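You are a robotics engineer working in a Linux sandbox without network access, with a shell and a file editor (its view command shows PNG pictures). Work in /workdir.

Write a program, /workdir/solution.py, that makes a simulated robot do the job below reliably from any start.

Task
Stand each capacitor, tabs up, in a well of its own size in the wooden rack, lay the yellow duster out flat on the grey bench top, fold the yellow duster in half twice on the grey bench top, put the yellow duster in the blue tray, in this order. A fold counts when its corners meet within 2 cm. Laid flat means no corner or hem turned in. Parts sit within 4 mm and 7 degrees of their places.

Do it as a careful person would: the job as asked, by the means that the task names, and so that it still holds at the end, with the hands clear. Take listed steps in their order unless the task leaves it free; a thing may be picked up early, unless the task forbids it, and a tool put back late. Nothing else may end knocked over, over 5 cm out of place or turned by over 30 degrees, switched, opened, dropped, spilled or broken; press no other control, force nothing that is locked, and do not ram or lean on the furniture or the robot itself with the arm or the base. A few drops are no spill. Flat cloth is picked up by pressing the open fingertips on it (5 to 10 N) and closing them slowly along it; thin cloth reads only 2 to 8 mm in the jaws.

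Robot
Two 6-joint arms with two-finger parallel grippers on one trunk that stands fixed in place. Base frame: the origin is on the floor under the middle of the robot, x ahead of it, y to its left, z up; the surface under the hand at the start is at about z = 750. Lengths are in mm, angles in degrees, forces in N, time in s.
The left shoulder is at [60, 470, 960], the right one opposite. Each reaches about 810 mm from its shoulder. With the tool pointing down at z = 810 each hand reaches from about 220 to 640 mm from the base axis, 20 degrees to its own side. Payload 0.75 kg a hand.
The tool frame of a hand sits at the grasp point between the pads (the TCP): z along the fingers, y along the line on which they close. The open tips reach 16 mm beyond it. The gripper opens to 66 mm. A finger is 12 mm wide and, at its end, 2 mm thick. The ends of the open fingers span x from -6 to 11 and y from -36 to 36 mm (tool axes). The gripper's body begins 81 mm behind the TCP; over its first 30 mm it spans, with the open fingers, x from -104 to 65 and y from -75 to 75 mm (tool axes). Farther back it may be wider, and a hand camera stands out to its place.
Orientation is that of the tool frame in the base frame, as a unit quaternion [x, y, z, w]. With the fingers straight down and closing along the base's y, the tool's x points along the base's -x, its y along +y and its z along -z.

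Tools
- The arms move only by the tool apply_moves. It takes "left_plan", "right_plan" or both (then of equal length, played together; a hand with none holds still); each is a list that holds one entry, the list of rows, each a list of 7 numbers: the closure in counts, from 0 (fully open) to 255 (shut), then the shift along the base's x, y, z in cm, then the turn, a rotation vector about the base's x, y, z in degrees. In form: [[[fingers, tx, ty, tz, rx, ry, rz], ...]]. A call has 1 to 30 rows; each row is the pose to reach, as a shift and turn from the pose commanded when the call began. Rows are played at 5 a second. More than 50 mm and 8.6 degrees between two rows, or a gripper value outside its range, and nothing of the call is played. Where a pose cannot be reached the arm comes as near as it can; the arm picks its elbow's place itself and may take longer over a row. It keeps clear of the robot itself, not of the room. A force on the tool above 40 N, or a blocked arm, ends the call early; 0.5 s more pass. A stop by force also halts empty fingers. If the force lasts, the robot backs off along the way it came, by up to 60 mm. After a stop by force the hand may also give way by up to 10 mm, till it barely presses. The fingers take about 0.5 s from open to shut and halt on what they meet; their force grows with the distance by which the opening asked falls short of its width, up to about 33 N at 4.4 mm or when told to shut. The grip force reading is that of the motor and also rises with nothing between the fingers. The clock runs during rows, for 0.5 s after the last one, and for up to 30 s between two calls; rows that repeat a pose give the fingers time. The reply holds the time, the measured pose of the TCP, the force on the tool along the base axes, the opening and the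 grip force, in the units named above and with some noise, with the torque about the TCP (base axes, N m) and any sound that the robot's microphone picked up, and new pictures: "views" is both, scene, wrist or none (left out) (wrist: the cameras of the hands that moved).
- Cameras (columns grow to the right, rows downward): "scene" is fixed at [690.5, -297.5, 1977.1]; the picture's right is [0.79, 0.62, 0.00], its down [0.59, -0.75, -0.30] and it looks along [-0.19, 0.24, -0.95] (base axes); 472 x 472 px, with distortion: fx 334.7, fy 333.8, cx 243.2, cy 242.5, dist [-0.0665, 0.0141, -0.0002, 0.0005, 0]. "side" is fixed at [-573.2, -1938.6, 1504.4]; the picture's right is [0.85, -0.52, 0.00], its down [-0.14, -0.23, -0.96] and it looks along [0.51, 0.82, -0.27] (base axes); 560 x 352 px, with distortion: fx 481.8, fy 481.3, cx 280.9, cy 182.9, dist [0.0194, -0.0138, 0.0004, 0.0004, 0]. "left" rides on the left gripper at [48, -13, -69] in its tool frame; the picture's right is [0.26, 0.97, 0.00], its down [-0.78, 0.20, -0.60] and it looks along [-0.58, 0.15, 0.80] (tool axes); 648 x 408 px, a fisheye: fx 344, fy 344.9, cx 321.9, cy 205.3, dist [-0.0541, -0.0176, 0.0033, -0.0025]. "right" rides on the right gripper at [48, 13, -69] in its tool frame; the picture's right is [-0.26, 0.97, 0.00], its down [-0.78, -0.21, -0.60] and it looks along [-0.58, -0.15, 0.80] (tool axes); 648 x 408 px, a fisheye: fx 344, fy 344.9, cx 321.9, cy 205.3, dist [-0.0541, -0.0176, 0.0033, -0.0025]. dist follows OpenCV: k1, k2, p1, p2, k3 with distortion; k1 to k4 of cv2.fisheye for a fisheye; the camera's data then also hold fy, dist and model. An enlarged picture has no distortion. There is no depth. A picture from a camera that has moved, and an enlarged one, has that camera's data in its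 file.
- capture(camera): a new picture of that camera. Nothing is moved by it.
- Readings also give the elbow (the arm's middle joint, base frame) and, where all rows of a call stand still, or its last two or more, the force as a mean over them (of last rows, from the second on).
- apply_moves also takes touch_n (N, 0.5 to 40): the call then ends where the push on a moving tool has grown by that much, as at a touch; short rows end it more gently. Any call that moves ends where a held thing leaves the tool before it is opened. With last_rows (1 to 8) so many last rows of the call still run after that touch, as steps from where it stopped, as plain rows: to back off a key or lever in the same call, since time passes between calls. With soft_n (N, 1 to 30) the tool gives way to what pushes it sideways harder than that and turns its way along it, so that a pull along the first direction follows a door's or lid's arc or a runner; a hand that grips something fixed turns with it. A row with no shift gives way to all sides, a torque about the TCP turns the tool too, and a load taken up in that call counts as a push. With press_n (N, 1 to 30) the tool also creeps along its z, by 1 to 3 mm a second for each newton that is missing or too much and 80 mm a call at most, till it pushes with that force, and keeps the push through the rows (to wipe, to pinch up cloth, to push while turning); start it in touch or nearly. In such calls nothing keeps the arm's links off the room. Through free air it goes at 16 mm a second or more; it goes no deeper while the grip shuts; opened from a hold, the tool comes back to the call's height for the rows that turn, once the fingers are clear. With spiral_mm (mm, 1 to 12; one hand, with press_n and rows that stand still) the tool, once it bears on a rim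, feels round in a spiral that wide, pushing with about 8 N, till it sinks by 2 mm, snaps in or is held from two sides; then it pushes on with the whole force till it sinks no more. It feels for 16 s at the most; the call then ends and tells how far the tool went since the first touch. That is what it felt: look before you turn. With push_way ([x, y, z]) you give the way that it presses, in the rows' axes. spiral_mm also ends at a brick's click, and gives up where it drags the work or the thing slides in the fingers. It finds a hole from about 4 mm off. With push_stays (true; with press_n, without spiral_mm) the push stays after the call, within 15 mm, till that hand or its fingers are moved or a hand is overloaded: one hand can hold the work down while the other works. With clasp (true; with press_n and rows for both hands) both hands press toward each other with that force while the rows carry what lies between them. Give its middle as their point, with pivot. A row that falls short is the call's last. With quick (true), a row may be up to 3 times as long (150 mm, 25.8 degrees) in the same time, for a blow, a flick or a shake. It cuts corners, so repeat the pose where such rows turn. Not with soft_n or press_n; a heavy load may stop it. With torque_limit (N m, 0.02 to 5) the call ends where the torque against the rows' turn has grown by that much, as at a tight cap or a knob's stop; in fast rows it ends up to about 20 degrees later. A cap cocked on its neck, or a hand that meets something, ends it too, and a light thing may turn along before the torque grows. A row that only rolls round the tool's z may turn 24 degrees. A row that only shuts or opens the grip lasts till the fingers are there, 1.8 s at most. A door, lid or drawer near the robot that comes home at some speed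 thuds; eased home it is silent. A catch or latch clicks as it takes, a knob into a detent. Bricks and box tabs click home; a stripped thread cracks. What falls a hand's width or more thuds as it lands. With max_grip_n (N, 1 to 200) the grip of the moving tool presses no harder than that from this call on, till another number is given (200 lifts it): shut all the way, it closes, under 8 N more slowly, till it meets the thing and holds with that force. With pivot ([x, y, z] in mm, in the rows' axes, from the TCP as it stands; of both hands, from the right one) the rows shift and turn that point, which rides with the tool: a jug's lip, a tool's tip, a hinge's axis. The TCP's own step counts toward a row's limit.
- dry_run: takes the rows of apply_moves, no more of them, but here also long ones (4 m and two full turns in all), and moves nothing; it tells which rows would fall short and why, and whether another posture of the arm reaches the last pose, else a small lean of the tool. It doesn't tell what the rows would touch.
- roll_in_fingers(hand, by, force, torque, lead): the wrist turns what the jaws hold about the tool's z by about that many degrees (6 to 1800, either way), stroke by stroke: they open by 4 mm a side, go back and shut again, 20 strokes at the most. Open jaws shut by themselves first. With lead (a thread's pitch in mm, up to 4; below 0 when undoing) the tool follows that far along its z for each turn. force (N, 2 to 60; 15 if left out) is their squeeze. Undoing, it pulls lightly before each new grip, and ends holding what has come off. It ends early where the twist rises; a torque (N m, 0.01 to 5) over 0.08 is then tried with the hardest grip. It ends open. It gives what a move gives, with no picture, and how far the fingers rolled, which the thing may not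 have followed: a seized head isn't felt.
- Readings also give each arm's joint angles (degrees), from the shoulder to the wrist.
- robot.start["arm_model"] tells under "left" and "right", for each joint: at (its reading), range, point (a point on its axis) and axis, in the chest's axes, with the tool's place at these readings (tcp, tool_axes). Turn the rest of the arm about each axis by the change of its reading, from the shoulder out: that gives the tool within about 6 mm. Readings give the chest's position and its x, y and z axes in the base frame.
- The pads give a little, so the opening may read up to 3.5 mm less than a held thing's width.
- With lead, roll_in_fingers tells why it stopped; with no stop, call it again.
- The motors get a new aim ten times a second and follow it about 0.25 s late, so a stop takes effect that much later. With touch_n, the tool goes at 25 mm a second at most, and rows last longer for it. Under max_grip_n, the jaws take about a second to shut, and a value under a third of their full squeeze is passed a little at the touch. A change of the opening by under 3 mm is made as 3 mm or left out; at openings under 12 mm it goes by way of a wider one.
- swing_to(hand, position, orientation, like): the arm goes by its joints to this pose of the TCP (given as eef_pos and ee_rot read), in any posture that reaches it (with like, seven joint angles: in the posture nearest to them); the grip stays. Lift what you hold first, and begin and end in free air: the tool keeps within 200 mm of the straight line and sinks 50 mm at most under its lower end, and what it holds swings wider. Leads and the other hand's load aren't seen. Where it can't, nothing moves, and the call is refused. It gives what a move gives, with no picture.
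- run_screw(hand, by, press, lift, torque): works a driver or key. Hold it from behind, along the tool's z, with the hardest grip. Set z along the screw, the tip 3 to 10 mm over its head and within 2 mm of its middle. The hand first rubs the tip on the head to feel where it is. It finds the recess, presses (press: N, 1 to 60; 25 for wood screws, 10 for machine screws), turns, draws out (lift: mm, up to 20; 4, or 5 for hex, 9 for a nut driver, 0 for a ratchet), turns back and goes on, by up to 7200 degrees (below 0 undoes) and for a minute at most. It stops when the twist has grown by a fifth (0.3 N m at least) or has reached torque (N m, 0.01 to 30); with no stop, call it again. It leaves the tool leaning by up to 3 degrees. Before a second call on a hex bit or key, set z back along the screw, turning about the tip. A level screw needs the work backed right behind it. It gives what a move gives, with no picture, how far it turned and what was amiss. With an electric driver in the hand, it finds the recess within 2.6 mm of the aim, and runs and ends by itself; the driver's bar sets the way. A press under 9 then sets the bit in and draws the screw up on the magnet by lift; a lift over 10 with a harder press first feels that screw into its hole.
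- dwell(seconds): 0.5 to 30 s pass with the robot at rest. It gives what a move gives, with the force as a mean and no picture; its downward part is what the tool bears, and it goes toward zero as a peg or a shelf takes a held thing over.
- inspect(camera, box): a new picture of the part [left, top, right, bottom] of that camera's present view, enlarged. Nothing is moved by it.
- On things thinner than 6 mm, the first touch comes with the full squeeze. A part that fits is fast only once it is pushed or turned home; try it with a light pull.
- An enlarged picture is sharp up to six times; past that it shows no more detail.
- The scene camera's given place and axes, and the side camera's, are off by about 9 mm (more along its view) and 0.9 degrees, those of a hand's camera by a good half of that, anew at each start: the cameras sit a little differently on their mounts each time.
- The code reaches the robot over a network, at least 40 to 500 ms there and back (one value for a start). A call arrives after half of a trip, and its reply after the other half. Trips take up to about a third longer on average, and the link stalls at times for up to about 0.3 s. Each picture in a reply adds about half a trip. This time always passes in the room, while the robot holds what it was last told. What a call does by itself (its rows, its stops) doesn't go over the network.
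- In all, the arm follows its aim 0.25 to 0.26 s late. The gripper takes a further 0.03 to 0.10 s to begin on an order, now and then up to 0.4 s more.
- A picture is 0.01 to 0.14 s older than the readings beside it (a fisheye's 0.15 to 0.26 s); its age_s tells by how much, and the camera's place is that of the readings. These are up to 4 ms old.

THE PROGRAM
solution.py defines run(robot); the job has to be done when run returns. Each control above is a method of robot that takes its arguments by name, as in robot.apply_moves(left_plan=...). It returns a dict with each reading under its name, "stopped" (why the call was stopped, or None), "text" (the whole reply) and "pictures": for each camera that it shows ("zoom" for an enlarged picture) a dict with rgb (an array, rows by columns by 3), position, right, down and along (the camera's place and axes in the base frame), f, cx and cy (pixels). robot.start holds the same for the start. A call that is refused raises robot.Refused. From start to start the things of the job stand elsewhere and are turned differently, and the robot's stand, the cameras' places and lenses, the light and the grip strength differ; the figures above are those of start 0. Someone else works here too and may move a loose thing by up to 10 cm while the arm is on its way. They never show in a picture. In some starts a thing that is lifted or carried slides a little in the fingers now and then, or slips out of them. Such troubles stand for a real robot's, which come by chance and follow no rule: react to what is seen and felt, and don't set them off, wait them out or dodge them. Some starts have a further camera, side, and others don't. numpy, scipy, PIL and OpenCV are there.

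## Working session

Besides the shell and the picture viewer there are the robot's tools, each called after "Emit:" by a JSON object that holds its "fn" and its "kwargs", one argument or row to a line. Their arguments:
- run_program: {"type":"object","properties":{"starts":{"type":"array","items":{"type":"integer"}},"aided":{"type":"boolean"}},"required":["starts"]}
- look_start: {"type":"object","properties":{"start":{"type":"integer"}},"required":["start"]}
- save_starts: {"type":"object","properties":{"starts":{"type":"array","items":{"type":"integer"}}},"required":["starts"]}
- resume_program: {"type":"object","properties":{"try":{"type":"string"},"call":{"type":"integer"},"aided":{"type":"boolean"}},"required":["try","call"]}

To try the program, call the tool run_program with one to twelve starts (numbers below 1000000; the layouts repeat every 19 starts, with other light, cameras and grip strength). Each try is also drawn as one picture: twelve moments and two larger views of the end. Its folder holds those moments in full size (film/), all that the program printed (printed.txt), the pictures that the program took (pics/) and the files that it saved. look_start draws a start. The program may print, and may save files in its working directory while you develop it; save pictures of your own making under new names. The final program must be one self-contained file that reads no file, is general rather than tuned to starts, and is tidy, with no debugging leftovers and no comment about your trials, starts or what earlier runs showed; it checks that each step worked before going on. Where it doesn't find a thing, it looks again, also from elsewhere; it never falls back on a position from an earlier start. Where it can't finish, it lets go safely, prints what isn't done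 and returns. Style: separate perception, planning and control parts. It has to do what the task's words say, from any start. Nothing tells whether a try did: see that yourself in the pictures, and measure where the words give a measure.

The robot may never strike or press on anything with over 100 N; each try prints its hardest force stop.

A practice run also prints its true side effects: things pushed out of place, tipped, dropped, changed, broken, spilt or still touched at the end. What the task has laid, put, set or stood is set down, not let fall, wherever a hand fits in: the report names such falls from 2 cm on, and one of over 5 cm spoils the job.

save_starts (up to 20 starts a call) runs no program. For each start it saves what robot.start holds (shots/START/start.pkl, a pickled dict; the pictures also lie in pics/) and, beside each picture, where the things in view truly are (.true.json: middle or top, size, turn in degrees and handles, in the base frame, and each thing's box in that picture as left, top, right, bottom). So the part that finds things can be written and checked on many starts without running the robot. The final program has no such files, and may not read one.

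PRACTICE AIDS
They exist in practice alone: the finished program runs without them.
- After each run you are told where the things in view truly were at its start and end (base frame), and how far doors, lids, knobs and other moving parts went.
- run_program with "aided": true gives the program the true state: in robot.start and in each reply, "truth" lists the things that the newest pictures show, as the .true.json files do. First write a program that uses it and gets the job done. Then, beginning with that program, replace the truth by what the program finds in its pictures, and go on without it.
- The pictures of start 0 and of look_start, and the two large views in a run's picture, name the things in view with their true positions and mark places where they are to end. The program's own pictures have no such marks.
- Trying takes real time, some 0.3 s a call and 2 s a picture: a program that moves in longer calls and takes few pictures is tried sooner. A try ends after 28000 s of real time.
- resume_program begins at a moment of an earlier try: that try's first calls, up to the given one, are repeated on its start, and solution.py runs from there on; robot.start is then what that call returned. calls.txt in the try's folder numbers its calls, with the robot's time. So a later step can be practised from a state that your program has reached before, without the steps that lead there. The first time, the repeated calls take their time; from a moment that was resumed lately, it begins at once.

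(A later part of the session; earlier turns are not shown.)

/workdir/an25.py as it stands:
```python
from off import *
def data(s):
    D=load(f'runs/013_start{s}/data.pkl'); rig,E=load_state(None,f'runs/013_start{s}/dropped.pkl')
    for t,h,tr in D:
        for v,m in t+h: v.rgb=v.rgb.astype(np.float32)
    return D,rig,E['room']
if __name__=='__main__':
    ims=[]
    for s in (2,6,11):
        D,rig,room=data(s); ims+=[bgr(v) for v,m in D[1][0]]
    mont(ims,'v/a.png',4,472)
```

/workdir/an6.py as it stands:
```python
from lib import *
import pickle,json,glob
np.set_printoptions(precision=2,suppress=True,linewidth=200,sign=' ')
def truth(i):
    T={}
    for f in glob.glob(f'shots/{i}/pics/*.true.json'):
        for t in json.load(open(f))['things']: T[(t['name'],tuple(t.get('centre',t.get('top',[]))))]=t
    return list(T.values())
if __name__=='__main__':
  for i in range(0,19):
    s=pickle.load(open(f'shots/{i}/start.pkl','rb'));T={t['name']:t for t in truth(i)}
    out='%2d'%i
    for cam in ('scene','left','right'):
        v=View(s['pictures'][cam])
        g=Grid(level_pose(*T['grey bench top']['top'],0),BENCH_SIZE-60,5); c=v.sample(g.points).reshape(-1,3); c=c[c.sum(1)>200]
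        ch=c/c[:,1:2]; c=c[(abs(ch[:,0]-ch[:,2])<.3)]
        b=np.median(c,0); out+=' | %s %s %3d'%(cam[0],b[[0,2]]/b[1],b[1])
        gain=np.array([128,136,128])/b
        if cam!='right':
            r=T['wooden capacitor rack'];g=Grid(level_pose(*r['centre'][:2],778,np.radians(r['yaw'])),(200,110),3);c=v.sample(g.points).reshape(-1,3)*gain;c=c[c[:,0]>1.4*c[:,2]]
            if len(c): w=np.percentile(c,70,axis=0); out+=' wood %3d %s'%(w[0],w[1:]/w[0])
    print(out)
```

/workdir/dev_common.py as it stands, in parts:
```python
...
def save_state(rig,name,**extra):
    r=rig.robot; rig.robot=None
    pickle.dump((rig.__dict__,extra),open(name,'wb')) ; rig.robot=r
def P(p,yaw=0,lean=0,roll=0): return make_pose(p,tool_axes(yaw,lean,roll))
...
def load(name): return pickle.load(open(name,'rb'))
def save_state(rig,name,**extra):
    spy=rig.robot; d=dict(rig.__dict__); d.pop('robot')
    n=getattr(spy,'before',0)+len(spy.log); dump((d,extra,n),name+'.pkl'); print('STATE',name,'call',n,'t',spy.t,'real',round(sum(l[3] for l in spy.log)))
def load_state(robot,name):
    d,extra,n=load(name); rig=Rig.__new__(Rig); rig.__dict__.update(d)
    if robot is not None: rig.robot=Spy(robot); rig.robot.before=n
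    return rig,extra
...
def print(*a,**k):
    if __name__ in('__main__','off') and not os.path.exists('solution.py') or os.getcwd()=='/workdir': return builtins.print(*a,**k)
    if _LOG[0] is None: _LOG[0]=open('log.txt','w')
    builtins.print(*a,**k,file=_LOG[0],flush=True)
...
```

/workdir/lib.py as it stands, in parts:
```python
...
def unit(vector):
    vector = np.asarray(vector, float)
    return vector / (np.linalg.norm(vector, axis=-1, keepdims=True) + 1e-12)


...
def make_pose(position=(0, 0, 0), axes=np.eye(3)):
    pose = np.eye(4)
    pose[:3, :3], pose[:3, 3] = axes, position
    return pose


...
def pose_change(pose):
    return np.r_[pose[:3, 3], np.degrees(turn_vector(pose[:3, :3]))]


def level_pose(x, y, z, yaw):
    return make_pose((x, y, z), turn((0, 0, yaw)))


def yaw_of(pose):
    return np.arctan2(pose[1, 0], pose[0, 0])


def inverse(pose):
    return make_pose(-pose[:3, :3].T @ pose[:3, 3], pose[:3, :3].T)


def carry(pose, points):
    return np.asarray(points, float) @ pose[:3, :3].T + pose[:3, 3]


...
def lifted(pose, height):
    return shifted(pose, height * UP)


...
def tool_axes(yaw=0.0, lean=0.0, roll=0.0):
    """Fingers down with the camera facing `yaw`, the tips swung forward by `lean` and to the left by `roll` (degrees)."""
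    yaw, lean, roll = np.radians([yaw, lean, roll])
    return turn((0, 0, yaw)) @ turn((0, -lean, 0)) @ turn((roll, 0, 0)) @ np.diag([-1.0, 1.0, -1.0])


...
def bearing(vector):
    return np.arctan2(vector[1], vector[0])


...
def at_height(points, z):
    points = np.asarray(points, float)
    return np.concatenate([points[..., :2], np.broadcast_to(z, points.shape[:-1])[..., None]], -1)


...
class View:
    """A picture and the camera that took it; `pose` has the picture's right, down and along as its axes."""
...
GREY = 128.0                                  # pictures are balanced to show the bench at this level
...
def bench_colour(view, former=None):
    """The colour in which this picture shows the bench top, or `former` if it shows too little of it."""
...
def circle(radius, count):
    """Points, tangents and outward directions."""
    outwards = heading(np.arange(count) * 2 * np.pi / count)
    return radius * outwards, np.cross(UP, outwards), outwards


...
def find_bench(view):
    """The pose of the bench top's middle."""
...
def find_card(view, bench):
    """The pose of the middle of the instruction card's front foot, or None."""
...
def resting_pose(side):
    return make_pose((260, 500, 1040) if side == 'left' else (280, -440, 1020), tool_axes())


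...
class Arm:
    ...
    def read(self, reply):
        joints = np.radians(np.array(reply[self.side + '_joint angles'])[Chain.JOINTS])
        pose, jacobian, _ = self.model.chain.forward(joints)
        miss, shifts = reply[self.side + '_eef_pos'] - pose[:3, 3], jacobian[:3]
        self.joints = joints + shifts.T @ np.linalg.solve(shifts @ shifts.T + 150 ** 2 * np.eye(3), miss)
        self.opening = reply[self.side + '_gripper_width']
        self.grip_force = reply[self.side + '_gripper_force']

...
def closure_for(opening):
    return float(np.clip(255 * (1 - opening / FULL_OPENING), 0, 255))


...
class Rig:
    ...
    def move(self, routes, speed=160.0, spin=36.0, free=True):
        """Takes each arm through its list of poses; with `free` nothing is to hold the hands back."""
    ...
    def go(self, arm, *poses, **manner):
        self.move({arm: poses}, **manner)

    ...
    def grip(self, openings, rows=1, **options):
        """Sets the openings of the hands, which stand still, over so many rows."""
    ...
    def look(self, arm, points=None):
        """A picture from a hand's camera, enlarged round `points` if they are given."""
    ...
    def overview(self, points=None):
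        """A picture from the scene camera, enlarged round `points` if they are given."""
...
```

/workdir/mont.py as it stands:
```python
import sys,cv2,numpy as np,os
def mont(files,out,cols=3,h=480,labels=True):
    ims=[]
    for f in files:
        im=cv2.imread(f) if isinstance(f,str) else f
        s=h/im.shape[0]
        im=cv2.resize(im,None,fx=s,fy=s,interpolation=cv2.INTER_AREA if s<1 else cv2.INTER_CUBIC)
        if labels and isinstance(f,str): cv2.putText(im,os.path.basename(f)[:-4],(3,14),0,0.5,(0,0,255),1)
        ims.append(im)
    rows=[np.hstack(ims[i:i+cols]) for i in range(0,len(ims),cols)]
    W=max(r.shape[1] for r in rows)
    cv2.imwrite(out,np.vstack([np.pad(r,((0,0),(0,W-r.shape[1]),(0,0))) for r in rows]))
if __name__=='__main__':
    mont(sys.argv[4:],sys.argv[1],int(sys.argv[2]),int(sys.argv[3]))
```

```bash
cd /workdir && cat src/k_racking.py dev_common.py dev_caps.py dev_d1.py off.py
```

```text
# ======================================================================================================
# The job: the capacitors
# ======================================================================================================

TRAVEL_Z = 875.0                             # an empty hand at this height passes over everything that stands


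def travel(rig, room, arm, pose):
    """Takes an empty hand to a pose, over the things on the bench."""
    rig.go(arm, *route_over(room, arm.pose, pose, hand_points(FULL_OPENING), floor=TRAVEL_Z))


def track_rack(room, view, hidden):
    """Corrects the rack's pose from a picture; tells whether that shows it about where it was."""
    sighting = fit_rack(view, room.rack, level=True, hidden=hidden | hidden_by_capacitors(room, view))
    if sighting is None or not sighting.sure:
        return False
    change = pose_change(inverse(room.rack) @ sighting.pose)[[0, 1, 5]]
    x, y, yaw = np.linalg.solve(sighting.information + np.diag([4.0, 4.0, 20.0]), sighting.information @ change)
    room.place_rack(room.rack @ level_pose(x, y, 0, np.radians(yaw)))
    return True


def list_capacitors(room, views, masks):
    """Replaces what is known of the capacitors by what these views show."""
    middle = level_pose(room.bench[0, 3] - 100, room.wall - 330, BENCH_Z, 0)
    found = find_standing(views, masks, middle, (500, 660))
    seated = find_standing(views, masks, lifted(room.rack, -WELL_DEPTH), RACK_SIZE + 30)
    room.capacitors = []
    for well, (kind, _) in enumerate(WELLS):
        if any(each.kind == kind and flat_distance(each.foot, room.well_floor(well)) < 5 for _, each in seated):
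            room.capacitors.append(Capacitor(kind, make_pose(room.well_floor(well)), well))
    for _, each in found:
        if room.open_bench(each.foot[None])[0] and sum(other.kind == each.kind for other in room.capacitors) < 2:
            room.capacitors.append(each)


def scout(rig, room, turn_number):
    """Looks for the rack and all capacitors anew; each turn looks from somewhat other places."""
    arm, pictures = rig.left, []
    arm.closure = 0.0
    for pose in scouting_poses(room, arm.model, 35 * min(turn_number, 1) * heading(2.4 * turn_number)):
        travel(rig, room, arm, pose)
        pictures.append(hand_view(rig, arm))
    if not any([track_rack(room, view, hidden) for view, hidden in pictures[::-1]][:3]):
        rig.go(arm, resting_pose('left'))
        rack_from_above(rig, room)
    list_capacitors(room, *zip(*pictures))


def sight_standing(rig, arm, capacitor):
    """Looks at a capacitor from just above it; gives its foot, or None if it isn't there."""
    view, hidden = hand_view(rig, arm)
    found = find_standing([view], [hidden], make_pose(capacitor.foot), (110, 110), (capacitor.kind,), step=1.0)
    near = [each for score, each in found if score > 0.3 and flat_distance(each.foot, capacitor.foot) < 8]
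    return fit_standing(view, near[0], hidden) if near else None


def holds(arm, kind):
    return -4.5 < arm.opening - 2 * kind.radius < 2.5 and arm.grip_force > 8


def take_capacitor(rig, room, capacitor, lean, yaw):
    """Grips an upright capacitor; gives the hold."""
    arm, kind = rig.left, capacitor.kind
    held = upright_hold(kind, lean)
    arm.closure = closure_for(2 * kind.radius + GRIP_ROOM)
    travel(rig, room, arm, lifted(hand_for(held, capacitor.foot, yaw), 48))
    foot = sight_standing(rig, arm, capacitor)
    if foot is None:
        raise Trouble(f'the {kind.name} capacitor is not where it was')
    capacitor.pose = make_pose(foot)
    grip = hand_for(held, foot, yaw)
    rig.go(arm, lifted(grip, 30), grip, speed=80)
    rig.settle(arm, grip, tolerance=2.0, tries=2)
    rig.grip({arm: 0.0}, rows=4)
    if not holds(arm, kind):
        raise Trouble(f'the fingers missed the {kind.name} capacitor')
    arm.friction.expect_new_load()
    view, hidden = hand_view(rig, arm)
    held = shifted(held, (inverse(arm.pose) @ make_pose(foot) - held)[:3, 3] * (1, 0, 1))
    return Hold(kind, held, view.placed(arm.model.seat), hidden)


def carry_capacitor(rig, room, capacitor, hold, foot, yaw):
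    """Carries a capacitor till its foot is there, and looks; tells if it has stayed fast, and if the rack is in its place."""
    arm = rig.left
    points = np.vstack([hand_points(arm.opening), Capacitor(hold.kind, hold.pose).hull(4)])
    rig.go(arm, *route_over(room, arm.pose, hand_for(hold.pose, foot, yaw), points, (capacitor,)), speed=120)
    view, hidden = hand_view(rig, arm)
    if not holds(arm, hold.kind):
        raise Trouble(f'the {hold.kind.name} capacitor has slipped out')
    slide = hold.update(view.placed(arm.model.seat))
    capacitor.pose = arm.pose @ hold.pose
    return slide < 2, track_rack(room, view, hidden)


def let_go(rig, capacitor):
    arm = rig.left
    rig.grip({arm: 2 * capacitor.kind.radius + RELEASE_ROOM}, rows=2)
    arm.friction.expect_new_load()
    rig.go(arm, lifted(arm.pose, 50), speed=100, free=False)


def stand_in_well(rig, room, capacitor, hold, well):
    """Lowers a held capacitor into a well; if it meets the rim, it is lifted and aimed anew."""
    arm, misses, rack_sought = rig.left, 0, False
    for _ in range(12):
        _, yaw = best_yaw(room, arm.model, capacitor, hold.pose, room.well_floor(well), RELEASE_ROOM)
        if yaw is None:
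            raise Trouble(f'there is no way into the {hold.kind.name} well')

        def over_rim(height):
            aside = (misses > 1) * 1.5 * heading(2.4 * misses)
            return hand_for(hold.pose, room.well_floor(well) + aside + (WELL_DEPTH + height) * UP, yaw)

        fast, rack_seen = carry_capacitor(rig, room, capacitor, hold, room.well_floor(well) + (WELL_DEPTH + 20) * UP, yaw)
        if not rack_seen and not rack_sought:
            carry_capacitor(rig, room, capacitor, hold, np.array([300.0, room.wall - 200, TRAVEL_Z]), yaw)
            rack_from_above(rig, room)
            rack_sought = True
        elif fast:
            rig.go(arm, over_rim(4), speed=50)
            rig.settle(arm, over_rim(4), tolerance=1.3, tries=3)
            rig.go(arm, over_rim(-7), speed=20, free=False)
            if (arm.pose @ hold.pose)[2, 3] < RACK_TOP_Z - 3.5:
                rig.go(arm, over_rim(-WELL_DEPTH - 1.5), speed=30, free=False)
                if (arm.pose @ hold.pose)[2, 3] < RACK_TOP_Z - WELL_DEPTH + 5:
                    capacitor.well, capacitor.pose = well, make_pose(room.well_floor(well))
                    return let_go(rig, capacitor)
            rig.go(arm, over_rim(20), speed=50, free=False)
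            misses, rack_sought = misses + 1, False
    raise Trouble(f'the {hold.kind.name} capacitor does not go into its well')


def set_capacitor_down(rig, room, capacitor, hold):
    """Stands a held capacitor on the nearest free part of the bench."""
    arm = rig.left
    for foot in free_spots(room, capacitor, arm.position):
        _, yaw = best_yaw(room, arm.model, capacitor, hold.pose, foot, RELEASE_ROOM)
        if yaw is not None:
            carry_capacitor(rig, room, capacitor, hold, foot + 20 * UP, yaw)
            rig.go(arm, hand_for(hold.pose, foot + 6 * UP, yaw), speed=50)
            rig.go(arm, hand_for(hold.pose, foot - 1.5 * UP, yaw), speed=20, free=False)
            capacitor.pose = make_pose(foot)
            return let_go(rig, capacitor)


def back_off(rig, arm):
    """Takes an empty hand straight up, clear of the things on the bench."""
    rig.grip({arm: min(FULL_OPENING, arm.opening + RELEASE_ROOM)})
    rig.go(arm, lifted(arm.pose, max(0.0, TRAVEL_Z - arm.position[2])), speed=80, free=False)


def move_capacitor(rig, room, capacitor, well, lean, yaw):
    """Takes one capacitor to its well; if that fails, the hand ends empty and clear, and the trouble is passed on."""
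    arm, hold = rig.left, None
    try:
        hold = take_capacitor(rig, room, capacitor, lean, yaw)
        stand_in_well(rig, room, capacitor, hold, well)
    except Trouble:
        if hold is not None and holds(arm, hold.kind):
            set_capacitor_down(rig, room, capacitor, hold)
        back_off(rig, arm)
        raise


def rack_capacitors(rig, room, views):
    """Stands all capacitors in their wells, and sees that they are there."""
    arm = rig.left
    list_capacitors(room, views, [hidden_by_fingers(view, view.pose @ inverse(arm.model.seat), FULL_OPENING) for view in views])
    if len(room.capacitors) < len(WELLS):
        scout(rig, room, 0)
    for turn_number in range(8):
        try:
            while (transfer := next_transfer(room, arm.model)) is not None:
                move_capacitor(rig, room, *transfer)
        except Trouble as trouble:
            print(f'Looking again: {trouble}.')
        scout(rig, room, turn_number)
        if not any(room.free_wells(kind) for kind in KINDS):
            return
    raise Trouble('not all capacitors are in their wells')
import pickle, time, os
np.set_printoptions(precision=2,suppress=True,linewidth=200,sign=' ')
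class Spy:
    """Wraps the robot: keeps the newest truth and a log of calls."""
    def __init__(s,robot): s.r=robot; s.start=robot.start; s.Refused=robot.Refused; s.truth={}; s.before=0; s.log=[]; s.last=robot.start; s.t=0; s.note(robot.start)
    def note(s,r):
        for t in r.get('truth') or []:
            if 'capacitor' in t['name'] and 'rack' not in t['name']: continue
            s.truth[t['name']]=t
        if r.get('truth'): s.all=r['truth']
        s.t=r.get('t',s.t)
    def __getattr__(s,name):
        f=getattr(s.r,name)
        def g(**kw):
            t=time.time(); r=f(**kw); s.note(r); s.last=r
            s.log.append((name,{k:v for k,v in kw.items()},{k:v for k,v in r.items() if k not in('pictures',)},time.time()-t))
            return r
        return g
def save_state(rig,name,**extra):
    r=rig.robot; rig.robot=None
    pickle.dump((rig.__dict__,extra),open(name,'wb')) ; rig.robot=r
def P(p,yaw=0,lean=0,roll=0): return make_pose(p,tool_axes(yaw,lean,roll))
def save_view(v,name): cv2.imwrite(name,np.clip(v.rgb,0,255).astype(np.uint8)[...,::-1])
class _U(pickle.Unpickler):
    def find_class(s,m,n): return globals()[n] if n in globals() and not m.startswith(('numpy','builtins','copyreg','scipy')) else super().find_class(m,n)
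class _P(pickle.Pickler):
    def reducer_override(s,o):
        if isinstance(o,type) and globals().get(o.__name__) is o and o.__module__==__name__: return (eval,('__import__("builtins").KLASS["%s"]'%o.__name__,))
        return NotImplemented
import builtins; builtins.KLASS=globals()
def dump(o,name): _P(open(name,'wb')).dump(o)
def load(name): return pickle.load(open(name,'rb'))
def save_state(rig,name,**extra):
    spy=rig.robot; d=dict(rig.__dict__); d.pop('robot')
    n=getattr(spy,'before',0)+len(spy.log); dump((d,extra,n),name+'.pkl'); print('STATE',name,'call',n,'t',spy.t,'real',round(sum(l[3] for l in spy.log)))
def load_state(robot,name):
    d,extra,n=load(name); rig=Rig.__new__(Rig); rig.__dict__.update(d)
    if robot is not None: rig.robot=Spy(robot); rig.robot.before=n
    return rig,extra
_LOG=[None]
def print(*a,**k):
    if __name__ in('__main__','off') and not os.path.exists('solution.py') or os.getcwd()=='/workdir': return builtins.print(*a,**k)
    if _LOG[0] is None: _LOG[0]=open('log.txt','w')
    builtins.print(*a,**k,file=_LOG[0],flush=True)
FMT={}
def trace(*names):
    for n in names:
        def mk(f,n):
            def g(*a,**k):
                try: r=f(*a,**k)
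                except Trouble as e:
                    print(' ',n,'TROUBLE',e,'call',SPY.before+len(SPY.log),'t',SPY.t); raise
                print(' ',n,'call',SPY.before+len(SPY.log),'t',SPY.t,FMT.get(n,lambda r,a:'')(r,a)); return r
            return g
        globals()[n]=mk(globals()[n],n)
def _cc(r,a):
    rig,room,cap,hold=a[:4]
    return f'{cap.kind.name} slide {pose_change(inverse(hold.taken)@hold.pose)[[0,2,4]]} {r} rack {room.rack[:2,3]} {np.degrees(yaw_of(room.rack)):.1f} op {rig.left.opening}'
FMT.update({'carry_capacitor':_cc,'sight_standing':lambda r,a:f'{a[2].kind.name} {a[2].foot} -> {r}',
 'list_capacitors':lambda r,a:[(c.kind.name,*c.foot[:2].round().astype(int).tolist(),c.well) for c in a[0].capacitors],
 'photograph_rack':lambda r,a:(len(r[0]),len(r[1])),'calibrate':lambda r,a:(r[1][:2,3],r[2].astype(int),[round(float(np.abs(m.errors/m.SPREADS).max()),1) for m in a[1]]),
 'next_transfer':lambda r,a:r and (r[0].kind.name,)+tuple(map(float,r[1:]))})
trace('carry_capacitor','sight_standing','list_capacitors','next_transfer','stand_in_well','scout','rack_from_above','photograph_rack','calibrate')
def run(robot):
    global SPY
    SPY=Spy(robot); rig=Rig(SPY)
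    room,views=survey(rig)
    save_state(rig,'surveyed',room=room,views=views)
    try: rack_capacitors(rig,room,views)
    except Trouble as e: print('GAVE UP',e)
    rig.go(rig.left,resting_pose('left'))
    save_state(rig,'racked',room=room)
def tiles(rig,room):
    front=room.bench[0,3]-BENCH_SIZE[0]/2; out=[]
    for x in (front+110,front+350):
        for y in (room.wall-150,room.wall-390):
            c=level_pose(x,y,BENCH_Z+40,0); v=rig.overview(carry(c,circle(185,16)[0])); out.append((v,hidden_by_arms(rig,v)))
    return out
def hands(rig,room):
    arm=rig.left; arm.closure=0.; out=[]
    for pose in scouting_poses(room,arm.model,np.zeros(3)):
        travel(rig,room,arm,pose); out.append(hand_view(rig,arm))
    rig.go(arm,resting_pose('left')); return out
def small(L):
    for v,h in L: v.rgb=v.rgb.astype(np.float16)
    return L
def run(robot):
    global SPY
    SPY=Spy(robot); rig=Rig(SPY); arm=rig.left
    room,views=survey(rig); save_state(rig,'surveyed',room=room,views=views)
    h=hands(rig,room); t=tiles(rig,room); rig.overview(); tr=SPY.all
    list_capacitors(room,*zip(*h)); D=[(small(t),small(h),tr)]
    rng=np.random.default_rng(int(room.rack[0,3]))
    for k in range(5):
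        try:
            tf=next_transfer(room,arm.model); cap=tf[0]
            hold=take_capacitor(rig,room,cap,*tf[2:])
            if k<1: stand_in_well(rig,room,cap,hold,tf[1]); continue
            spot=free_spots(room,cap,cap.foot)[0]+50*UP if k>1 else room.rack[:3,3]+(-30,0,50)
            yaw=rng.uniform(-60,60)
            carry_capacitor(rig,room,cap,hold,spot+40*UP,yaw)
            p=hand_for(hold.pose,spot,yaw); p[:3,:3]=tool_axes(yaw,rng.choice([-15,35]),rng.uniform(-20,20)); rig.go(arm,p)
            rig.grip({arm:66}); rig.go(arm,lifted(arm.pose,40)); room.capacitors.remove(cap)
        except Trouble as e: print(e); back_off(rig,arm)
    h=hands(rig,room); t=tiles(rig,room); rig.overview(); D.append((small(t),small(h),SPY.all))
    dump(D,'data.pkl'); save_state(rig,'dropped',room=room)
from lib import *
exec(open('/workdir/dev_common.py').read())
from an6 import truth
from mont import mont
def bgr(v): return np.clip(getattr(v,'rgb',v),0,255).astype(np.uint8)[...,::-1].copy()
def dots(im,v,pts,c=(0,0,255),s=1):
    for p in v.project(pts).reshape(-1,2): cv2.circle(im,(int(round((p[0]+.5)*s*8-4)),int(round((p[1]+.5)*s*8-4))),6,c,-1,cv2.LINE_AA,3)
import json,glob,sys
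def pic(f):
    d=json.load(open(f[:-4]+'.json')); d['rgb']=cv2.imread(f)[...,::-1]; return d
class Run:
    def __init__(s,run,state='racked',frm=None):
        s.dir='runs/'+run; s.rig,s.E=load_state(None,f'runs/{frm or run}/{state}.pkl'); s.room=s.E['room']
        s.files=sorted(glob.glob(s.dir+'/pics/*.png'),key=lambda f:int(f.split('/')[-1].split('_')[0]))
        s.calls=[l.split() for l in open(s.dir+'/calls.txt')]
        pc=[int(c[0]) for c in s.calls if c[-1] in('capture','inspect')]
        fs=[f for f in s.files if int(f.split('/')[-1].split('_')[0])>0]
        s.bycall=dict(zip(pc[-len(fs):],fs))
    def view(s,f,opening=66):
        if isinstance(f,int): f=s.bycall[f]
        v=View(pic(f)); nm=f.split('_')[-1][:-4]; rig=s.rig
        if nm=='side': return v
        if np.linalg.norm(v.position-rig.scene_given[:3,3])<5:
            v.rgb*=GREY/bench_colour(v,rig.scene_colour); v=v.placed(rig.scene_pose@inverse(rig.scene_given)@v.pose); v.hidden=np.zeros(v.rgb.shape[:2],bool); v.side='scene'; return v
        arm=getattr(rig,nm); v.rgb*=GREY/bench_colour(v,arm.bench_colour)
        q=arm.model.chain.direct(v.pose@inverse(arm.model.mount)); tool=arm.model.tool(q); v=v.placed(tool@arm.model.seat); v.tool=tool; v.hidden=hidden_by_fingers(v,tool,opening); v.side=nm
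        return v
    def views(s,last,n): return [s.view(c) for c in sorted(c for c in s.bycall if c<=last)[-n:]]
```

```bash
cd /workdir && ls runs/ runs/009_start0 runs/009_start0/pics | head -90; cat dev_c1.py; cat runs/009_start0/log.txt 2>/dev/null | head -40; tail -30 runs/009_start0/printed.txt
```

```text
runs/:
002_start0
003_start0
003_start12
004_start0
005_start0
006_start3
007_start2
007_start5
008_start0
009_start0
010_start0
011_start0
011_start1
011_start4
011_start7
012_start0
012_start13
012_start16
012_start4
012_start7
012_start9
013_start11
013_start15
013_start2
013_start6

runs/009_start0:
calls.txt
film
film.png
hanging.pkl
pics
printed.txt
solution.py

runs/009_start0/pics:
068_scene.json
068_scene.png
071_left.json
071_left.png
073_left.json
073_left.png
077_left.json
077_left.png
080_left.json
080_left.png
083_left.json
083_left.png
084_side.json
084_side.png
087_left.json
087_left.png
088_zoom.json
088_zoom.png
089_scene.json
089_scene.png
def run(robot):
    rig,E=load_state(robot,'/workdir/runs/008_start0/surveyed.pkl'); spy=rig.robot; room=E['room']
    off=np.array([5,7,0])
    R=rig.left
    c=np.array([569,37,763])+off
    g=c+(-18,3,0)
    rig.go(R,P((420,200,950),-40,15),P((490,70,880),-40,25)); rig.look(R)
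    rig.go(R,P(at_height(g,800),-40,25)); rig.look(R)
    rig.grip({R:40})
    rig.go(R,P(at_height(g,766),-40,25),speed=60,free=False); rig.look(R)
    rig.grip({R:0},rows=6); print(R.opening,R.grip_force); rig.look(R)
    rig.go(R,P((480,40,900),-40,25)); print(R.opening,R.grip_force); rig.look(R); spy.capture(camera='side')
    rig.go(R,P((430,30,1230),-50,70)); print(R.opening,R.grip_force); rig.look(R); spy.inspect(camera='side',box=[200,80,460,340]); rig.overview()
    print(spy.truth['yellow duster'],R.position)
    save_state(rig,'hanging',room=room)
    print([(l[0][:3],l[2].get('t'),round(l[3],1)) for l in spy.log[-25:]])
5.9 0.5
1.3 30.9
1.3 31.0
{'name': 'yellow duster', 'centre': [423.0, 30.0, 986.0], 'corners': [[339.0, 39.0, 806.0], [404.0, -35.0, 845.0], [507.0, 45.0, 920.0], [438.0, 90.0, 835.0]], 'top_z': 1234.0, 'own_corners': [[386.0, -4.0, 964.0], [438.0, 17.0, 1232.0], [472.0, 33.0, 862.0], [378.0, 79.0, 764.0]], 'lies_open': 0.14} [  432.36    30.44  1230.  ]
STATE hanging call 71 t 112.9 real 55
[('app', 91.5, 3.4), ('cap', None, 1.7), ('app', 94.7, 1.9), ('cap', None, 1.3), ('app', 96.9, 1.0), ('app', 99.2, 3.4), ('cap', None, 2.0), ('app', 103.1, 8.7), ('cap', None, 2.3), ('swi', 105.1, 2.5), ('app', 107.7, 6.2), ('cap', None, 1.9), ('cap', None, 2.1), ('app', 112.9, 10.5), ('cap', None, 2.3), ('ins', None, 1.9), ('cap', None, 2.0)]
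```

View /workdir/start0/pics/000_scene.png

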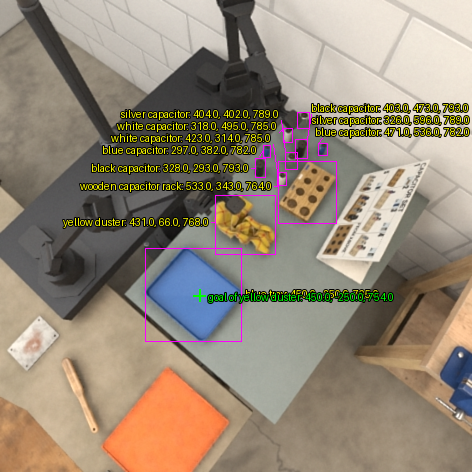

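```bash
cd /workdir && python3 mont.py v/a.png 3 408 runs/009_start0/pics/071_left.png runs/009_start0/pics/073_left.png runs/009_start0/pics/077_left.png runs/009_start0/pics/080_left.png runs/009_start0/pics/083_left.png runs/009_start0/pics/088_zoom.png; python3 - <<'E'
import json
for s in range(19):
    t=json.load(open(f'/workdir/shots/{s}/pics/000_scene.true.json'))
    t=t if isinstance(t,list) else t.get('things',t)
    d={x['name']:x for x in t}
    r=d.get('wooden capacitor rack'); du=d.get('yellow duster'); tr=d.get('blue tray')
    print(s,{k:v for k,v in r.items() if k in('centre','middle','top','turn','turn_deg')},du and du.get('own_corners'),tr and (tr.get('centre') or tr.get('middle')), [n for n in d if 'cap' not in n])
E
```

```text
0 {'centre': [533.0, 343.0, 764.0]} [[517.0, 90.0, 751.0], [569.0, 37.0, 763.0], [298.0, 75.0, 752.0], [399.0, 164.0, 751.0]] [450.0, -250.0, 765.0] ['yellow duster', 'grey bench top', 'duster tray', 'blue tray']
1 {'centre': [519.0, 316.0, 764.0]} [[517.0, 90.0, 751.0], [569.0, 37.0, 763.0], [298.0, 75.0, 752.0], [399.0, 164.0, 751.0]] [450.0, -250.0, 765.0] ['yellow duster', 'grey bench top', 'duster tray', 'blue tray']
2 {'centre': [529.0, 416.0, 764.0]} [[467.0, 90.0, 751.0], [519.0, 37.0, 763.0], [248.0, 75.0, 752.0], [349.0, 164.0, 751.0]] [400.0, -250.0, 765.0] ['yellow duster', 'grey bench top', 'duster tray', 'blue tray']
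3 {'centre': [545.0, 391.0, 764.0]} [[517.0, 90.0, 751.0], [569.0, 37.0, 763.0], [298.0, 75.0, 752.0], [399.0, 164.0, 751.0]] [450.0, -250.0, 765.0] ['yellow duster', 'grey bench top', 'duster tray', 'blue tray']
4 {'centre': [592.0, 443.0, 764.0]} [[517.0, 90.0, 751.0], [569.0, 37.0, 763.0], [298.0, 75.0, 752.0], [399.0, 164.0, 751.0]] [450.0, -250.0, 765.0] ['yellow duster', 'grey bench top', 'duster tray', 'blue tray']
5 {'centre': [629.0, 302.0, 764.0]} [[517.0, 90.0, 751.0], [569.0, 37.0, 763.0], [298.0, 75.0, 752.0], [399.0, 164.0, 751.0]] [450.0, -250.0, 765.0] ['yellow duster', 'grey bench top', 'duster tray', 'blue tray', 'leaflet']
6 {'centre': [562.0, 388.0, 764.0]} [[517.0, 90.0, 751.0], [569.0, 37.0, 763.0], [298.0, 75.0, 752.0], [399.0, 164.0, 751.0]] [450.0, -250.0, 765.0] ['yellow duster', 'grey bench top', 'duster tray', 'blue tray']
7 {'centre': [582.0, 376.0, 764.0]} [[517.0, 90.0, 751.0], [569.0, 37.0, 763.0], [298.0, 75.0, 752.0], [399.0, 164.0, 751.0]] [450.0, -250.0, 765.0] ['yellow duster', 'grey bench top', 'duster tray', 'blue tray']
8 {'centre': [565.0, 334.0, 764.0]} [[467.0, 90.0, 751.0], [519.0, 37.0, 763.0], [248.0, 75.0, 752.0], [349.0, 164.0, 751.0]] [400.0, -250.0, 765.0] ['yellow duster', 'grey bench top', 'duster tray', 'blue tray']
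9 {'centre': [608.0, 343.0, 764.0]} [[517.0, 90.0, 751.0], [569.0, 37.0, 763.0], [298.0, 75.0, 752.0], [399.0, 164.0, 751.0]] [450.0, -250.0, 765.0] ['yellow duster', 'grey bench top', 'duster tray', 'blue tray']
10 {'centre': [543.0, 396.0, 764.0]} [[467.0, 90.0, 751.0], [519.0, 37.0, 763.0], [248.0, 75.0, 752.0], [349.0, 164.0, 751.0]] [400.0, -250.0, 765.0] ['yellow duster', 'grey bench top', 'duster tray', 'blue tray']
11 {'centre': [512.0, 438.0, 764.0]} [[467.0, 90.0, 751.0], [519.0, 37.0, 763.0], [248.0, 75.0, 752.0], [349.0, 164.0, 751.0]] [400.0, -250.0, 765.0] ['yellow duster', 'grey bench top', 'duster tray', 'blue tray']
12 {'centre': [529.0, 356.0, 764.0]} [[517.0, 90.0, 751.0], [569.0, 37.0, 763.0], [298.0, 75.0, 752.0], [399.0, 164.0, 751.0]] [450.0, -250.0, 765.0] ['yellow duster', 'grey bench top', 'duster tray', 'blue tray']
13 {'centre': [621.0, 366.0, 764.0]} [[517.0, 90.0, 751.0], [569.0, 37.0, 763.0], [298.0, 75.0, 752.0], [399.0, 164.0, 751.0]] [450.0, -250.0, 765.0] ['yellow duster', 'grey bench top', 'duster tray', 'blue tray']
14 {'centre': [555.0, 318.0, 764.0]} [[517.0, 90.0, 751.0], [569.0, 37.0, 763.0], [298.0, 75.0, 752.0], [399.0, 164.0, 751.0]] [450.0, -250.0, 765.0] ['yellow duster', 'grey bench top', 'duster tray', 'blue tray']
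15 {'centre': [529.0, 408.0, 764.0]} [[517.0, 90.0, 751.0], [569.0, 37.0, 763.0], [298.0, 75.0, 752.0], [399.0, 164.0, 751.0]] [450.0, -250.0, 765.0] ['yellow duster', 'grey bench top', 'duster tray', 'blue tray', 'leaflet']
16 {'centre': [515.0, 363.0, 764.0]} [[467.0, 90.0, 751.0], [519.0, 37.0, 763.0], [248.0, 75.0, 752.0], [349.0, 164.0, 751.0]] [400.0, -250.0, 765.0] ['yellow duster', 'grey bench top', 'duster tray', 'blue tray']
17 {'centre': [556.0, 330.0, 764.0]} [[467.0, 90.0, 751.0], [519.0, 37.0, 763.0], [248.0, 75.0, 752.0], [349.0, 164.0, 751.0]] [400.0, -250.0, 765.0] ['yellow duster', 'grey bench top', 'duster tray', 'blue tray', 'leaflet']
18 {'centre': [554.0, 444.0, 764.0]} [[467.0, 90.0, 751.0], [519.0, 37.0, 763.0], [248.0, 75.0, 752.0], [349.0, 164.0, 751.0]] [400.0, -250.0, 765.0] ['yellow duster', 'grey bench top', 'duster tray', 'blue tray']
```

View /workdir/v/a.png

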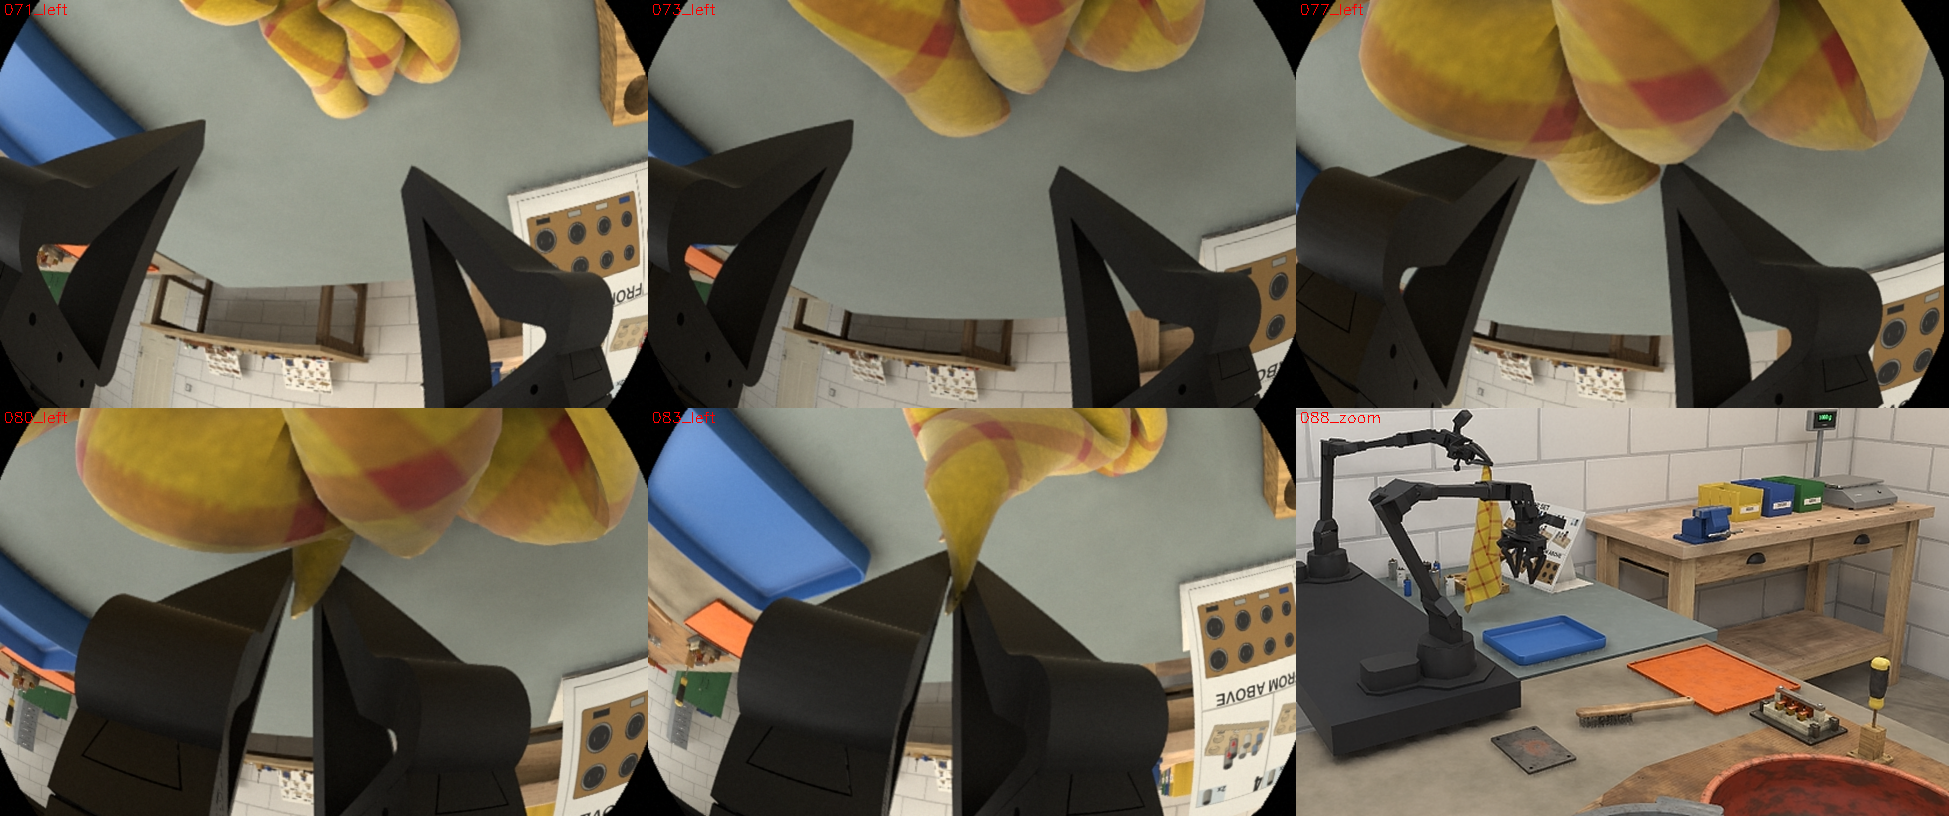

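```bash
cd /workdir && cat an26.py | head -20; cat build.py; python3 - <<'E'
from off import *
import pickle
st=pickle.load(open('shots/13/start.pkl','rb'))
print({k:np.array(v).round(1).tolist() for k,v in st['arm_model']['left'].items()})
for s in range(19):
    st=pickle.load(open(f'shots/{s}/start.pkl','rb'))
    v=View(st['pictures']['scene']); v.rgb*=GREY/bench_colour(v)
    b=find_bench(v); c=find_card(v,b)
    t={x['name']:x for x in truth(s)} if isinstance(truth(s),list) else truth(s)
    r=t['wooden capacitor rack']
    print(s,b[:2,3],None if c is None else (c[:2,3],round(np.degrees(yaw_of(c)))),r)
E
```

```text
from an25 import *
import pickle
for i in range(19):
    st=pickle.load(open(f'shots/{i}/start.pkl','rb')); p=st['pictures']['scene']; print(i,p['position'].round(),round(p['f']),'side' in st['pictures'],end=' | ' if i%3<2 else '\n')
print()
K={k.name:k for k in KINDS}
def true_caps(tr,room):
    rk=[t for t in tr if 'rack' in t['name']][0]
    T=room.rack@inverse(level_pose(*rk['centre'][:2],RACK_TOP_Z,yaw_of(room.rack)))
    return [(K[t['name'].split()[0]],carry(T,np.array(t['centre'],float))) for t in tr if 'capacitor' in t['name'] and 'rack' not in t['name']]
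if __name__=='__main__':
  for s in (2,6,11,15):
    D,rig,room=data(s); t,h,tr=D[0]
    for nm,L in (('scene',t),('hand',h)):
        out={}
        for k,c in true_caps(tr,room):
            for v,m in L:
                lid=at_height(c,750+k.height)
                if not v.shows(lid,25) or values_at(m,v.project(lid[None]),1)[0]>0: continue
                ang=np.degrees(np.arccos(unit(v.position-lid)[2]))
import glob,sys
s=''.join(open(f).read() for f in sorted(glob.glob('/workdir/src/*.py')))
open('/workdir/lib.py','w').write(s)
if len(sys.argv)>1:
    if sys.argv[1]=='lib': sys.exit()
    s+='\n'+open('/workdir/dev_common.py').read()+'\n'+open(sys.argv[1]).read()
open('/workdir/solution.py','w').write(s.rstrip()+'\n')Traceback (most recent call last):
  File "<stdin>", line 4, in <module>
numpy._core._exceptions._UFuncOutputCastingError: Cannot cast ufunc 'multiply' output from dtype('float64') to dtype('bool') with casting rule 'same_kind'
```

```bash
cd /workdir && python3 - <<'E'
from off import *
import pickle
st=pickle.load(open('shots/13/start.pkl','rb'))
print({k:st['arm_model']['left'][k] for k in ('range','point','tcp')})
for s in range(19):
    st=pickle.load(open(f'shots/{s}/start.pkl','rb'))
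    v=View(st['pictures']['scene']); v.rgb*=GREY/bench_colour(v)
    b=find_bench(v); c=find_card(v,b)
    t=truth(s); t={x['name']:x for x in t} if isinstance(t,list) else t
    r=t['wooden capacitor rack']
    print(s,b[:2,3],None if c is None else (c[:2,3],round(np.degrees(yaw_of(c)))),{k:v for k,v in r.items() if k not in('name','box')})
print(t['yellow duster'],t['blue tray'],t['duster tray'])
E
```

```text
{'range': [[-175.0, 175.0], [-104.0, 70.0], [0.0, 0.0], [2.0, 178.0], [-175.0, 175.0], [-105.0, 126.0], [-175.0, 175.0]], 'point': [[60.0, 470.0, -48.0], [60.0, 470.0, 0.0], [60.0, 470.0, 0.0], [106.9, 460.5, 302.1], [302.9, 420.8, 302.2], [400.9, 401.0, 302.2], [399.6, 401.2, 197.5]], 'tcp': [398.5, 401.4, 102.5]}
0 [ 585.   96.] (array([ 683.,  339.]), 6) {'centre': [533.0, 343.0, 764.0], 'size': [230.0, 130.0, 28.0], 'yaw': -85.0, 'tilt': 0, 'foot_top_z': [750.0, 778.0]}
1 [ 603.  105.] (array([ 743.,  331.]), -6) {'centre': [519.0, 316.0, 764.0], 'size': [230.0, 130.0, 28.0], 'yaw': -86.0, 'tilt': 0, 'foot_top_z': [750.0, 778.0]}
2 [ 564.   96.] (array([ 672.,  382.]), 2) {'centre': [529.0, 416.0, 764.0], 'size': [230.0, 130.0, 28.0], 'yaw': -71.0, 'tilt': 0, 'foot_top_z': [750.0, 778.0]}
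3 [ 576.   99.] (array([ 681.,  317.]), -10) {'centre': [545.0, 391.0, 764.0], 'size': [230.0, 130.0, 28.0], 'yaw': -105.0, 'tilt': 0, 'foot_top_z': [750.0, 778.0]}
4 [ 612.   90.] (array([ 755.,  356.]), 2) {'centre': [592.0, 443.0, 764.0], 'size': [230.0, 130.0, 28.0], 'yaw': -109.0, 'tilt': 0, 'foot_top_z': [750.0, 778.0]}
5 [ 585.  111.] (array([ 719.,  371.]), -1) {'centre': [629.0, 302.0, 764.0], 'size': [230.0, 130.0, 28.0], 'yaw': -88.0, 'tilt': 0, 'foot_top_z': [750.0, 778.0]}
6 [ 606.   99.] (array([ 734.,  331.]), -1) {'centre': [562.0, 388.0, 764.0], 'size': [230.0, 130.0, 28.0], 'yaw': -101.0, 'tilt': 0, 'foot_top_z': [750.0, 778.0]}
7 [ 579.   78.] (array([ 693.,  259.]), -1) {'centre': [582.0, 376.0, 764.0], 'size': [230.0, 130.0, 28.0], 'yaw': -111.0, 'tilt': 0, 'foot_top_z': [750.0, 778.0]}
8 [ 546.  108.] (array([ 678.,  331.]), 0) {'centre': [565.0, 334.0, 764.0], 'size': [230.0, 130.0, 28.0], 'yaw': -87.0, 'tilt': 0, 'foot_top_z': [750.0, 778.0]}
9 [ 594.  120.] (array([ 756.,  395.]), -1) {'centre': [608.0, 343.0, 764.0], 'size': [230.0, 130.0, 28.0], 'yaw': -65.0, 'tilt': 0, 'foot_top_z': [750.0, 778.0]}
10 [ 558.   96.] (array([ 705.,  351.]), 1) {'centre': [543.0, 396.0, 764.0], 'size': [230.0, 130.0, 28.0], 'yaw': -104.0, 'tilt': 0, 'foot_top_z': [750.0, 778.0]}
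11 [ 555.  108.] (array([ 684.,  320.]), 1) {'centre': [512.0, 438.0, 764.0], 'size': [230.0, 130.0, 28.0], 'yaw': -109.0, 'tilt': 0, 'foot_top_z': [750.0, 778.0]}
12 [ 597.  111.] (array([ 692.,  286.]), 8) {'centre': [529.0, 356.0, 764.0], 'size': [230.0, 130.0, 28.0], 'yaw': -83.0, 'tilt': 0, 'foot_top_z': [750.0, 778.0]}
13 [ 612.  129.] (array([ 752.,  395.]), -1) {'centre': [621.0, 366.0, 764.0], 'size': [230.0, 130.0, 28.0], 'yaw': -72.0, 'tilt': 0, 'foot_top_z': [750.0, 778.0]}
14 [ 591.  120.] (array([ 729.,  363.]), 1) {'centre': [555.0, 318.0, 764.0], 'size': [230.0, 130.0, 28.0], 'yaw': -60.0, 'tilt': 0, 'foot_top_z': [750.0, 778.0]}
15 [ 612.  105.] (array([ 647.,  374.]), 3) {'centre': [529.0, 408.0, 764.0], 'size': [230.0, 130.0, 28.0], 'yaw': -92.0, 'tilt': 0, 'foot_top_z': [750.0, 778.0]}
16 [ 570.  117.] (array([ 663.,  383.]), 1) {'centre': [515.0, 363.0, 764.0], 'size': [230.0, 130.0, 28.0], 'yaw': -81.0, 'tilt': 0, 'foot_top_z': [750.0, 778.0]}
17 [ 540.   99.] (array([ 668.,  394.]), 0) {'centre': [556.0, 330.0, 764.0], 'size': [230.0, 130.0, 28.0], 'yaw': -70.0, 'tilt': 0, 'foot_top_z': [750.0, 778.0]}
18 [ 552.  117.] (array([ 694.,  381.]), -1) {'centre': [554.0, 444.0, 764.0], 'size': [230.0, 130.0, 28.0], 'yaw': -103.0, 'tilt': 0, 'foot_top_z': [750.0, 778.0]}
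{'name': 'yellow duster', 'centre': [381.0, 66.0, 768.0], 'corners': [[296.0, 163.0, 752.0], [278.0, 13.0, 765.0], [519.0, 37.0, 763.0], [486.0, 117.0, 766.0]], 'top_z': 810.0, 'own_corners': [[467.0, 90.0, 751.0], [519.0, 37.0, 763.0], [248.0, 75.0, 752.0], [349.0, 164.0, 751.0]], 'lies_open': 0.26, 'box': [0, -87, 183, 156]} {'name': 'blue tray', 'centre': [400.0, -250.0, 765.0], 'size': [230.0, 280.0, 30.0], 'yaw': -90.0, 'tilt': 0, 'foot_top_z': [750.0, 780.0], 'box': [-28, -12, 54, 160]} {'name': 'duster tray', 'top': [400.0, -250.0, 754.0], 'size': [224.0, 274.0], 'yaw': -90.0}
```

```bash
cd /workdir && cat > build.py <<'E'
import glob,sys
s=''.join(open(f).read() for f in sorted(glob.glob('/workdir/src/*.py')))
open('/workdir/lib.py','w').write(s)
if len(sys.argv)>1:
    if sys.argv[1]=='lib': sys.exit()
    s+='\n'+open('/workdir/dev_common.py').read()+''.join('\n'+open(f).read() for f in sys.argv[1:])
open('/workdir/solution.py','w').write(s.rstrip()+'\n')
E
cat > dev_k0.py <<'E'
TIP=np.array([2.,0,16])
def tp(p,yaw=0,lean=0,roll=0):
    a=tool_axes(yaw,lean,roll); return make_pose(np.asarray(p,float)-a@TIP,a)
def tipof(arm): return carry(arm.pose,TIP)
def begin(robot,path):
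    global SPY,rig,room,L,R,E
    rig,E=load_state(robot,'/workdir/runs/'+path+'.pkl'); SPY=rig.robot; room=E['room']; L,R=rig.arms
    return rig
def gauge():
    if 'T' not in E:
        rig.overview(); rk=SPY.truth['wooden capacitor rack']; tr=SPY.truth['blue tray']
        a=np.array(rk['centre'][:2])-tr['centre'][:2]; b=room.rack[:2,3]-room.tray[:2,3]
        dy=bearing(b)-bearing(a); E['T']=level_pose(*room.rack[:2,3],0,dy)@inverse(level_pose(*rk['centre'][:2],0,0)); print('gauge',pose_change(E['T']))
    return E['T']
def corners(tag='',centre=(450,60),rad=300,side=False):
    T=gauge(); v=rig.overview(at_height(np.array(centre)+circle(rad,8)[0][:,:2],750.)); d=SPY.truth['yellow duster']; c=carry(T,np.array(d['own_corners']))
    print(tag,'call',SPY.before+len(SPY.log),'t',SPY.t,'corners',c.round().astype(int).tolist(),'open',d['lies_open'],'top',d['top_z'],'L',tipof(L).round(),L.opening,'R',tipof(R).round(),R.opening)
    if side: SPY.inspect(camera='side',box=side if side is not True else [150,60,430,340])
    return c
def note(tag):
    r=SPY.last; print('   ',tag,'t',r.get('t'),'stopped',r.get('stopped'),*[f"{s[0]} op {r.get(s+'_gripper_width')} gf {r.get(s+'_gripper_force')} F {r.get(s+'_wrist_force')} tip {tipof(getattr(rig,s)).round(1)}" for s in('left','right')])
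def pinch(spec,opening=36,over=6,rows=6,look=True):
    """spec: arm->(xy,yaw,lean)"""
    for a in spec: a.closure=closure_for(opening)
    at=lambda z:{a:[tp(at_height(np.asarray(p,float)[:2],750+z+5*np.sin(np.radians(abs(l)))),y,l)] for a,(p,y,l) in spec.items()}
    rig.move(at(60)); 
    if look: [rig.look(a) for a in spec]
    rig.move(at(8),speed=100); rig.move(at(-over),speed=30,free=False); note('pressed')
    if look: [rig.look(a) for a in spec]
    rig.grip({a:0 for a in spec},rows=rows); note('closed')
    if SPY.last['stopped']: print(SPY.last['text'])
    if look: [rig.look(a) for a in spec]
def save(name): save_state(rig,name,**E)
E
cat > dev_k1.py <<'E'
def run(robot):
    begin(robot,'012_start13/racked')
    c=corners('start')
    rig.go(L,P((420,200,950),-40,15))
    pinch({L:(c[1]+(-18,3,0),-40,25)},40,3)
    rig.go(L,tp((500,50,900),-40,25),tp((400,0,1150),-50,60),tp((380,-60,1240),-55,70)); note('hung')
    c=corners('hung',side=True)
    rig.go(L,tp((370,-50,1215),-55,70),tp((360,60,1130),-50,60),tp((350,230,1020),-45,45),speed=120)
    c=corners('trail',side=True); save('trail')
    g=c[3]+18*unit(at_height(tipof(L)-c[3],0))
    rig.go(R,P((320,-200,950),60,10))
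    pinch({R:(g,70,15)},36,6)
    rig.move({L:[tp((330,270,1020),-45,35)],R:[tp((330,-100,1020),45,35)]}); note('both')
    c=corners('slack',side=True)
    rig.move({L:[tp((330,300,1020),-45,35)],R:[tp((330,-130,1020),45,35)]}); note('both')
    c=corners('taut',side=True); save('diag')
    rig.move({L:[tp((470,300,990),-45,25),tp((400,300,850),-45,15),tp((300,310,765),-45,5)],R:[tp((470,-115,990),45,25),tp((400,-115,850),45,15),tp((300,-115,765),45,5)]},speed=120)
    c=corners('laid',side=True); save('laid')
    rig.grip({R:30}); rig.go(R,lifted(R.pose,80),resting_pose('right'))
    c=corners('released',side=True); save('released')
E
python3 build.py dev_k0.py dev_k1.py
```

```text
(no output)
```

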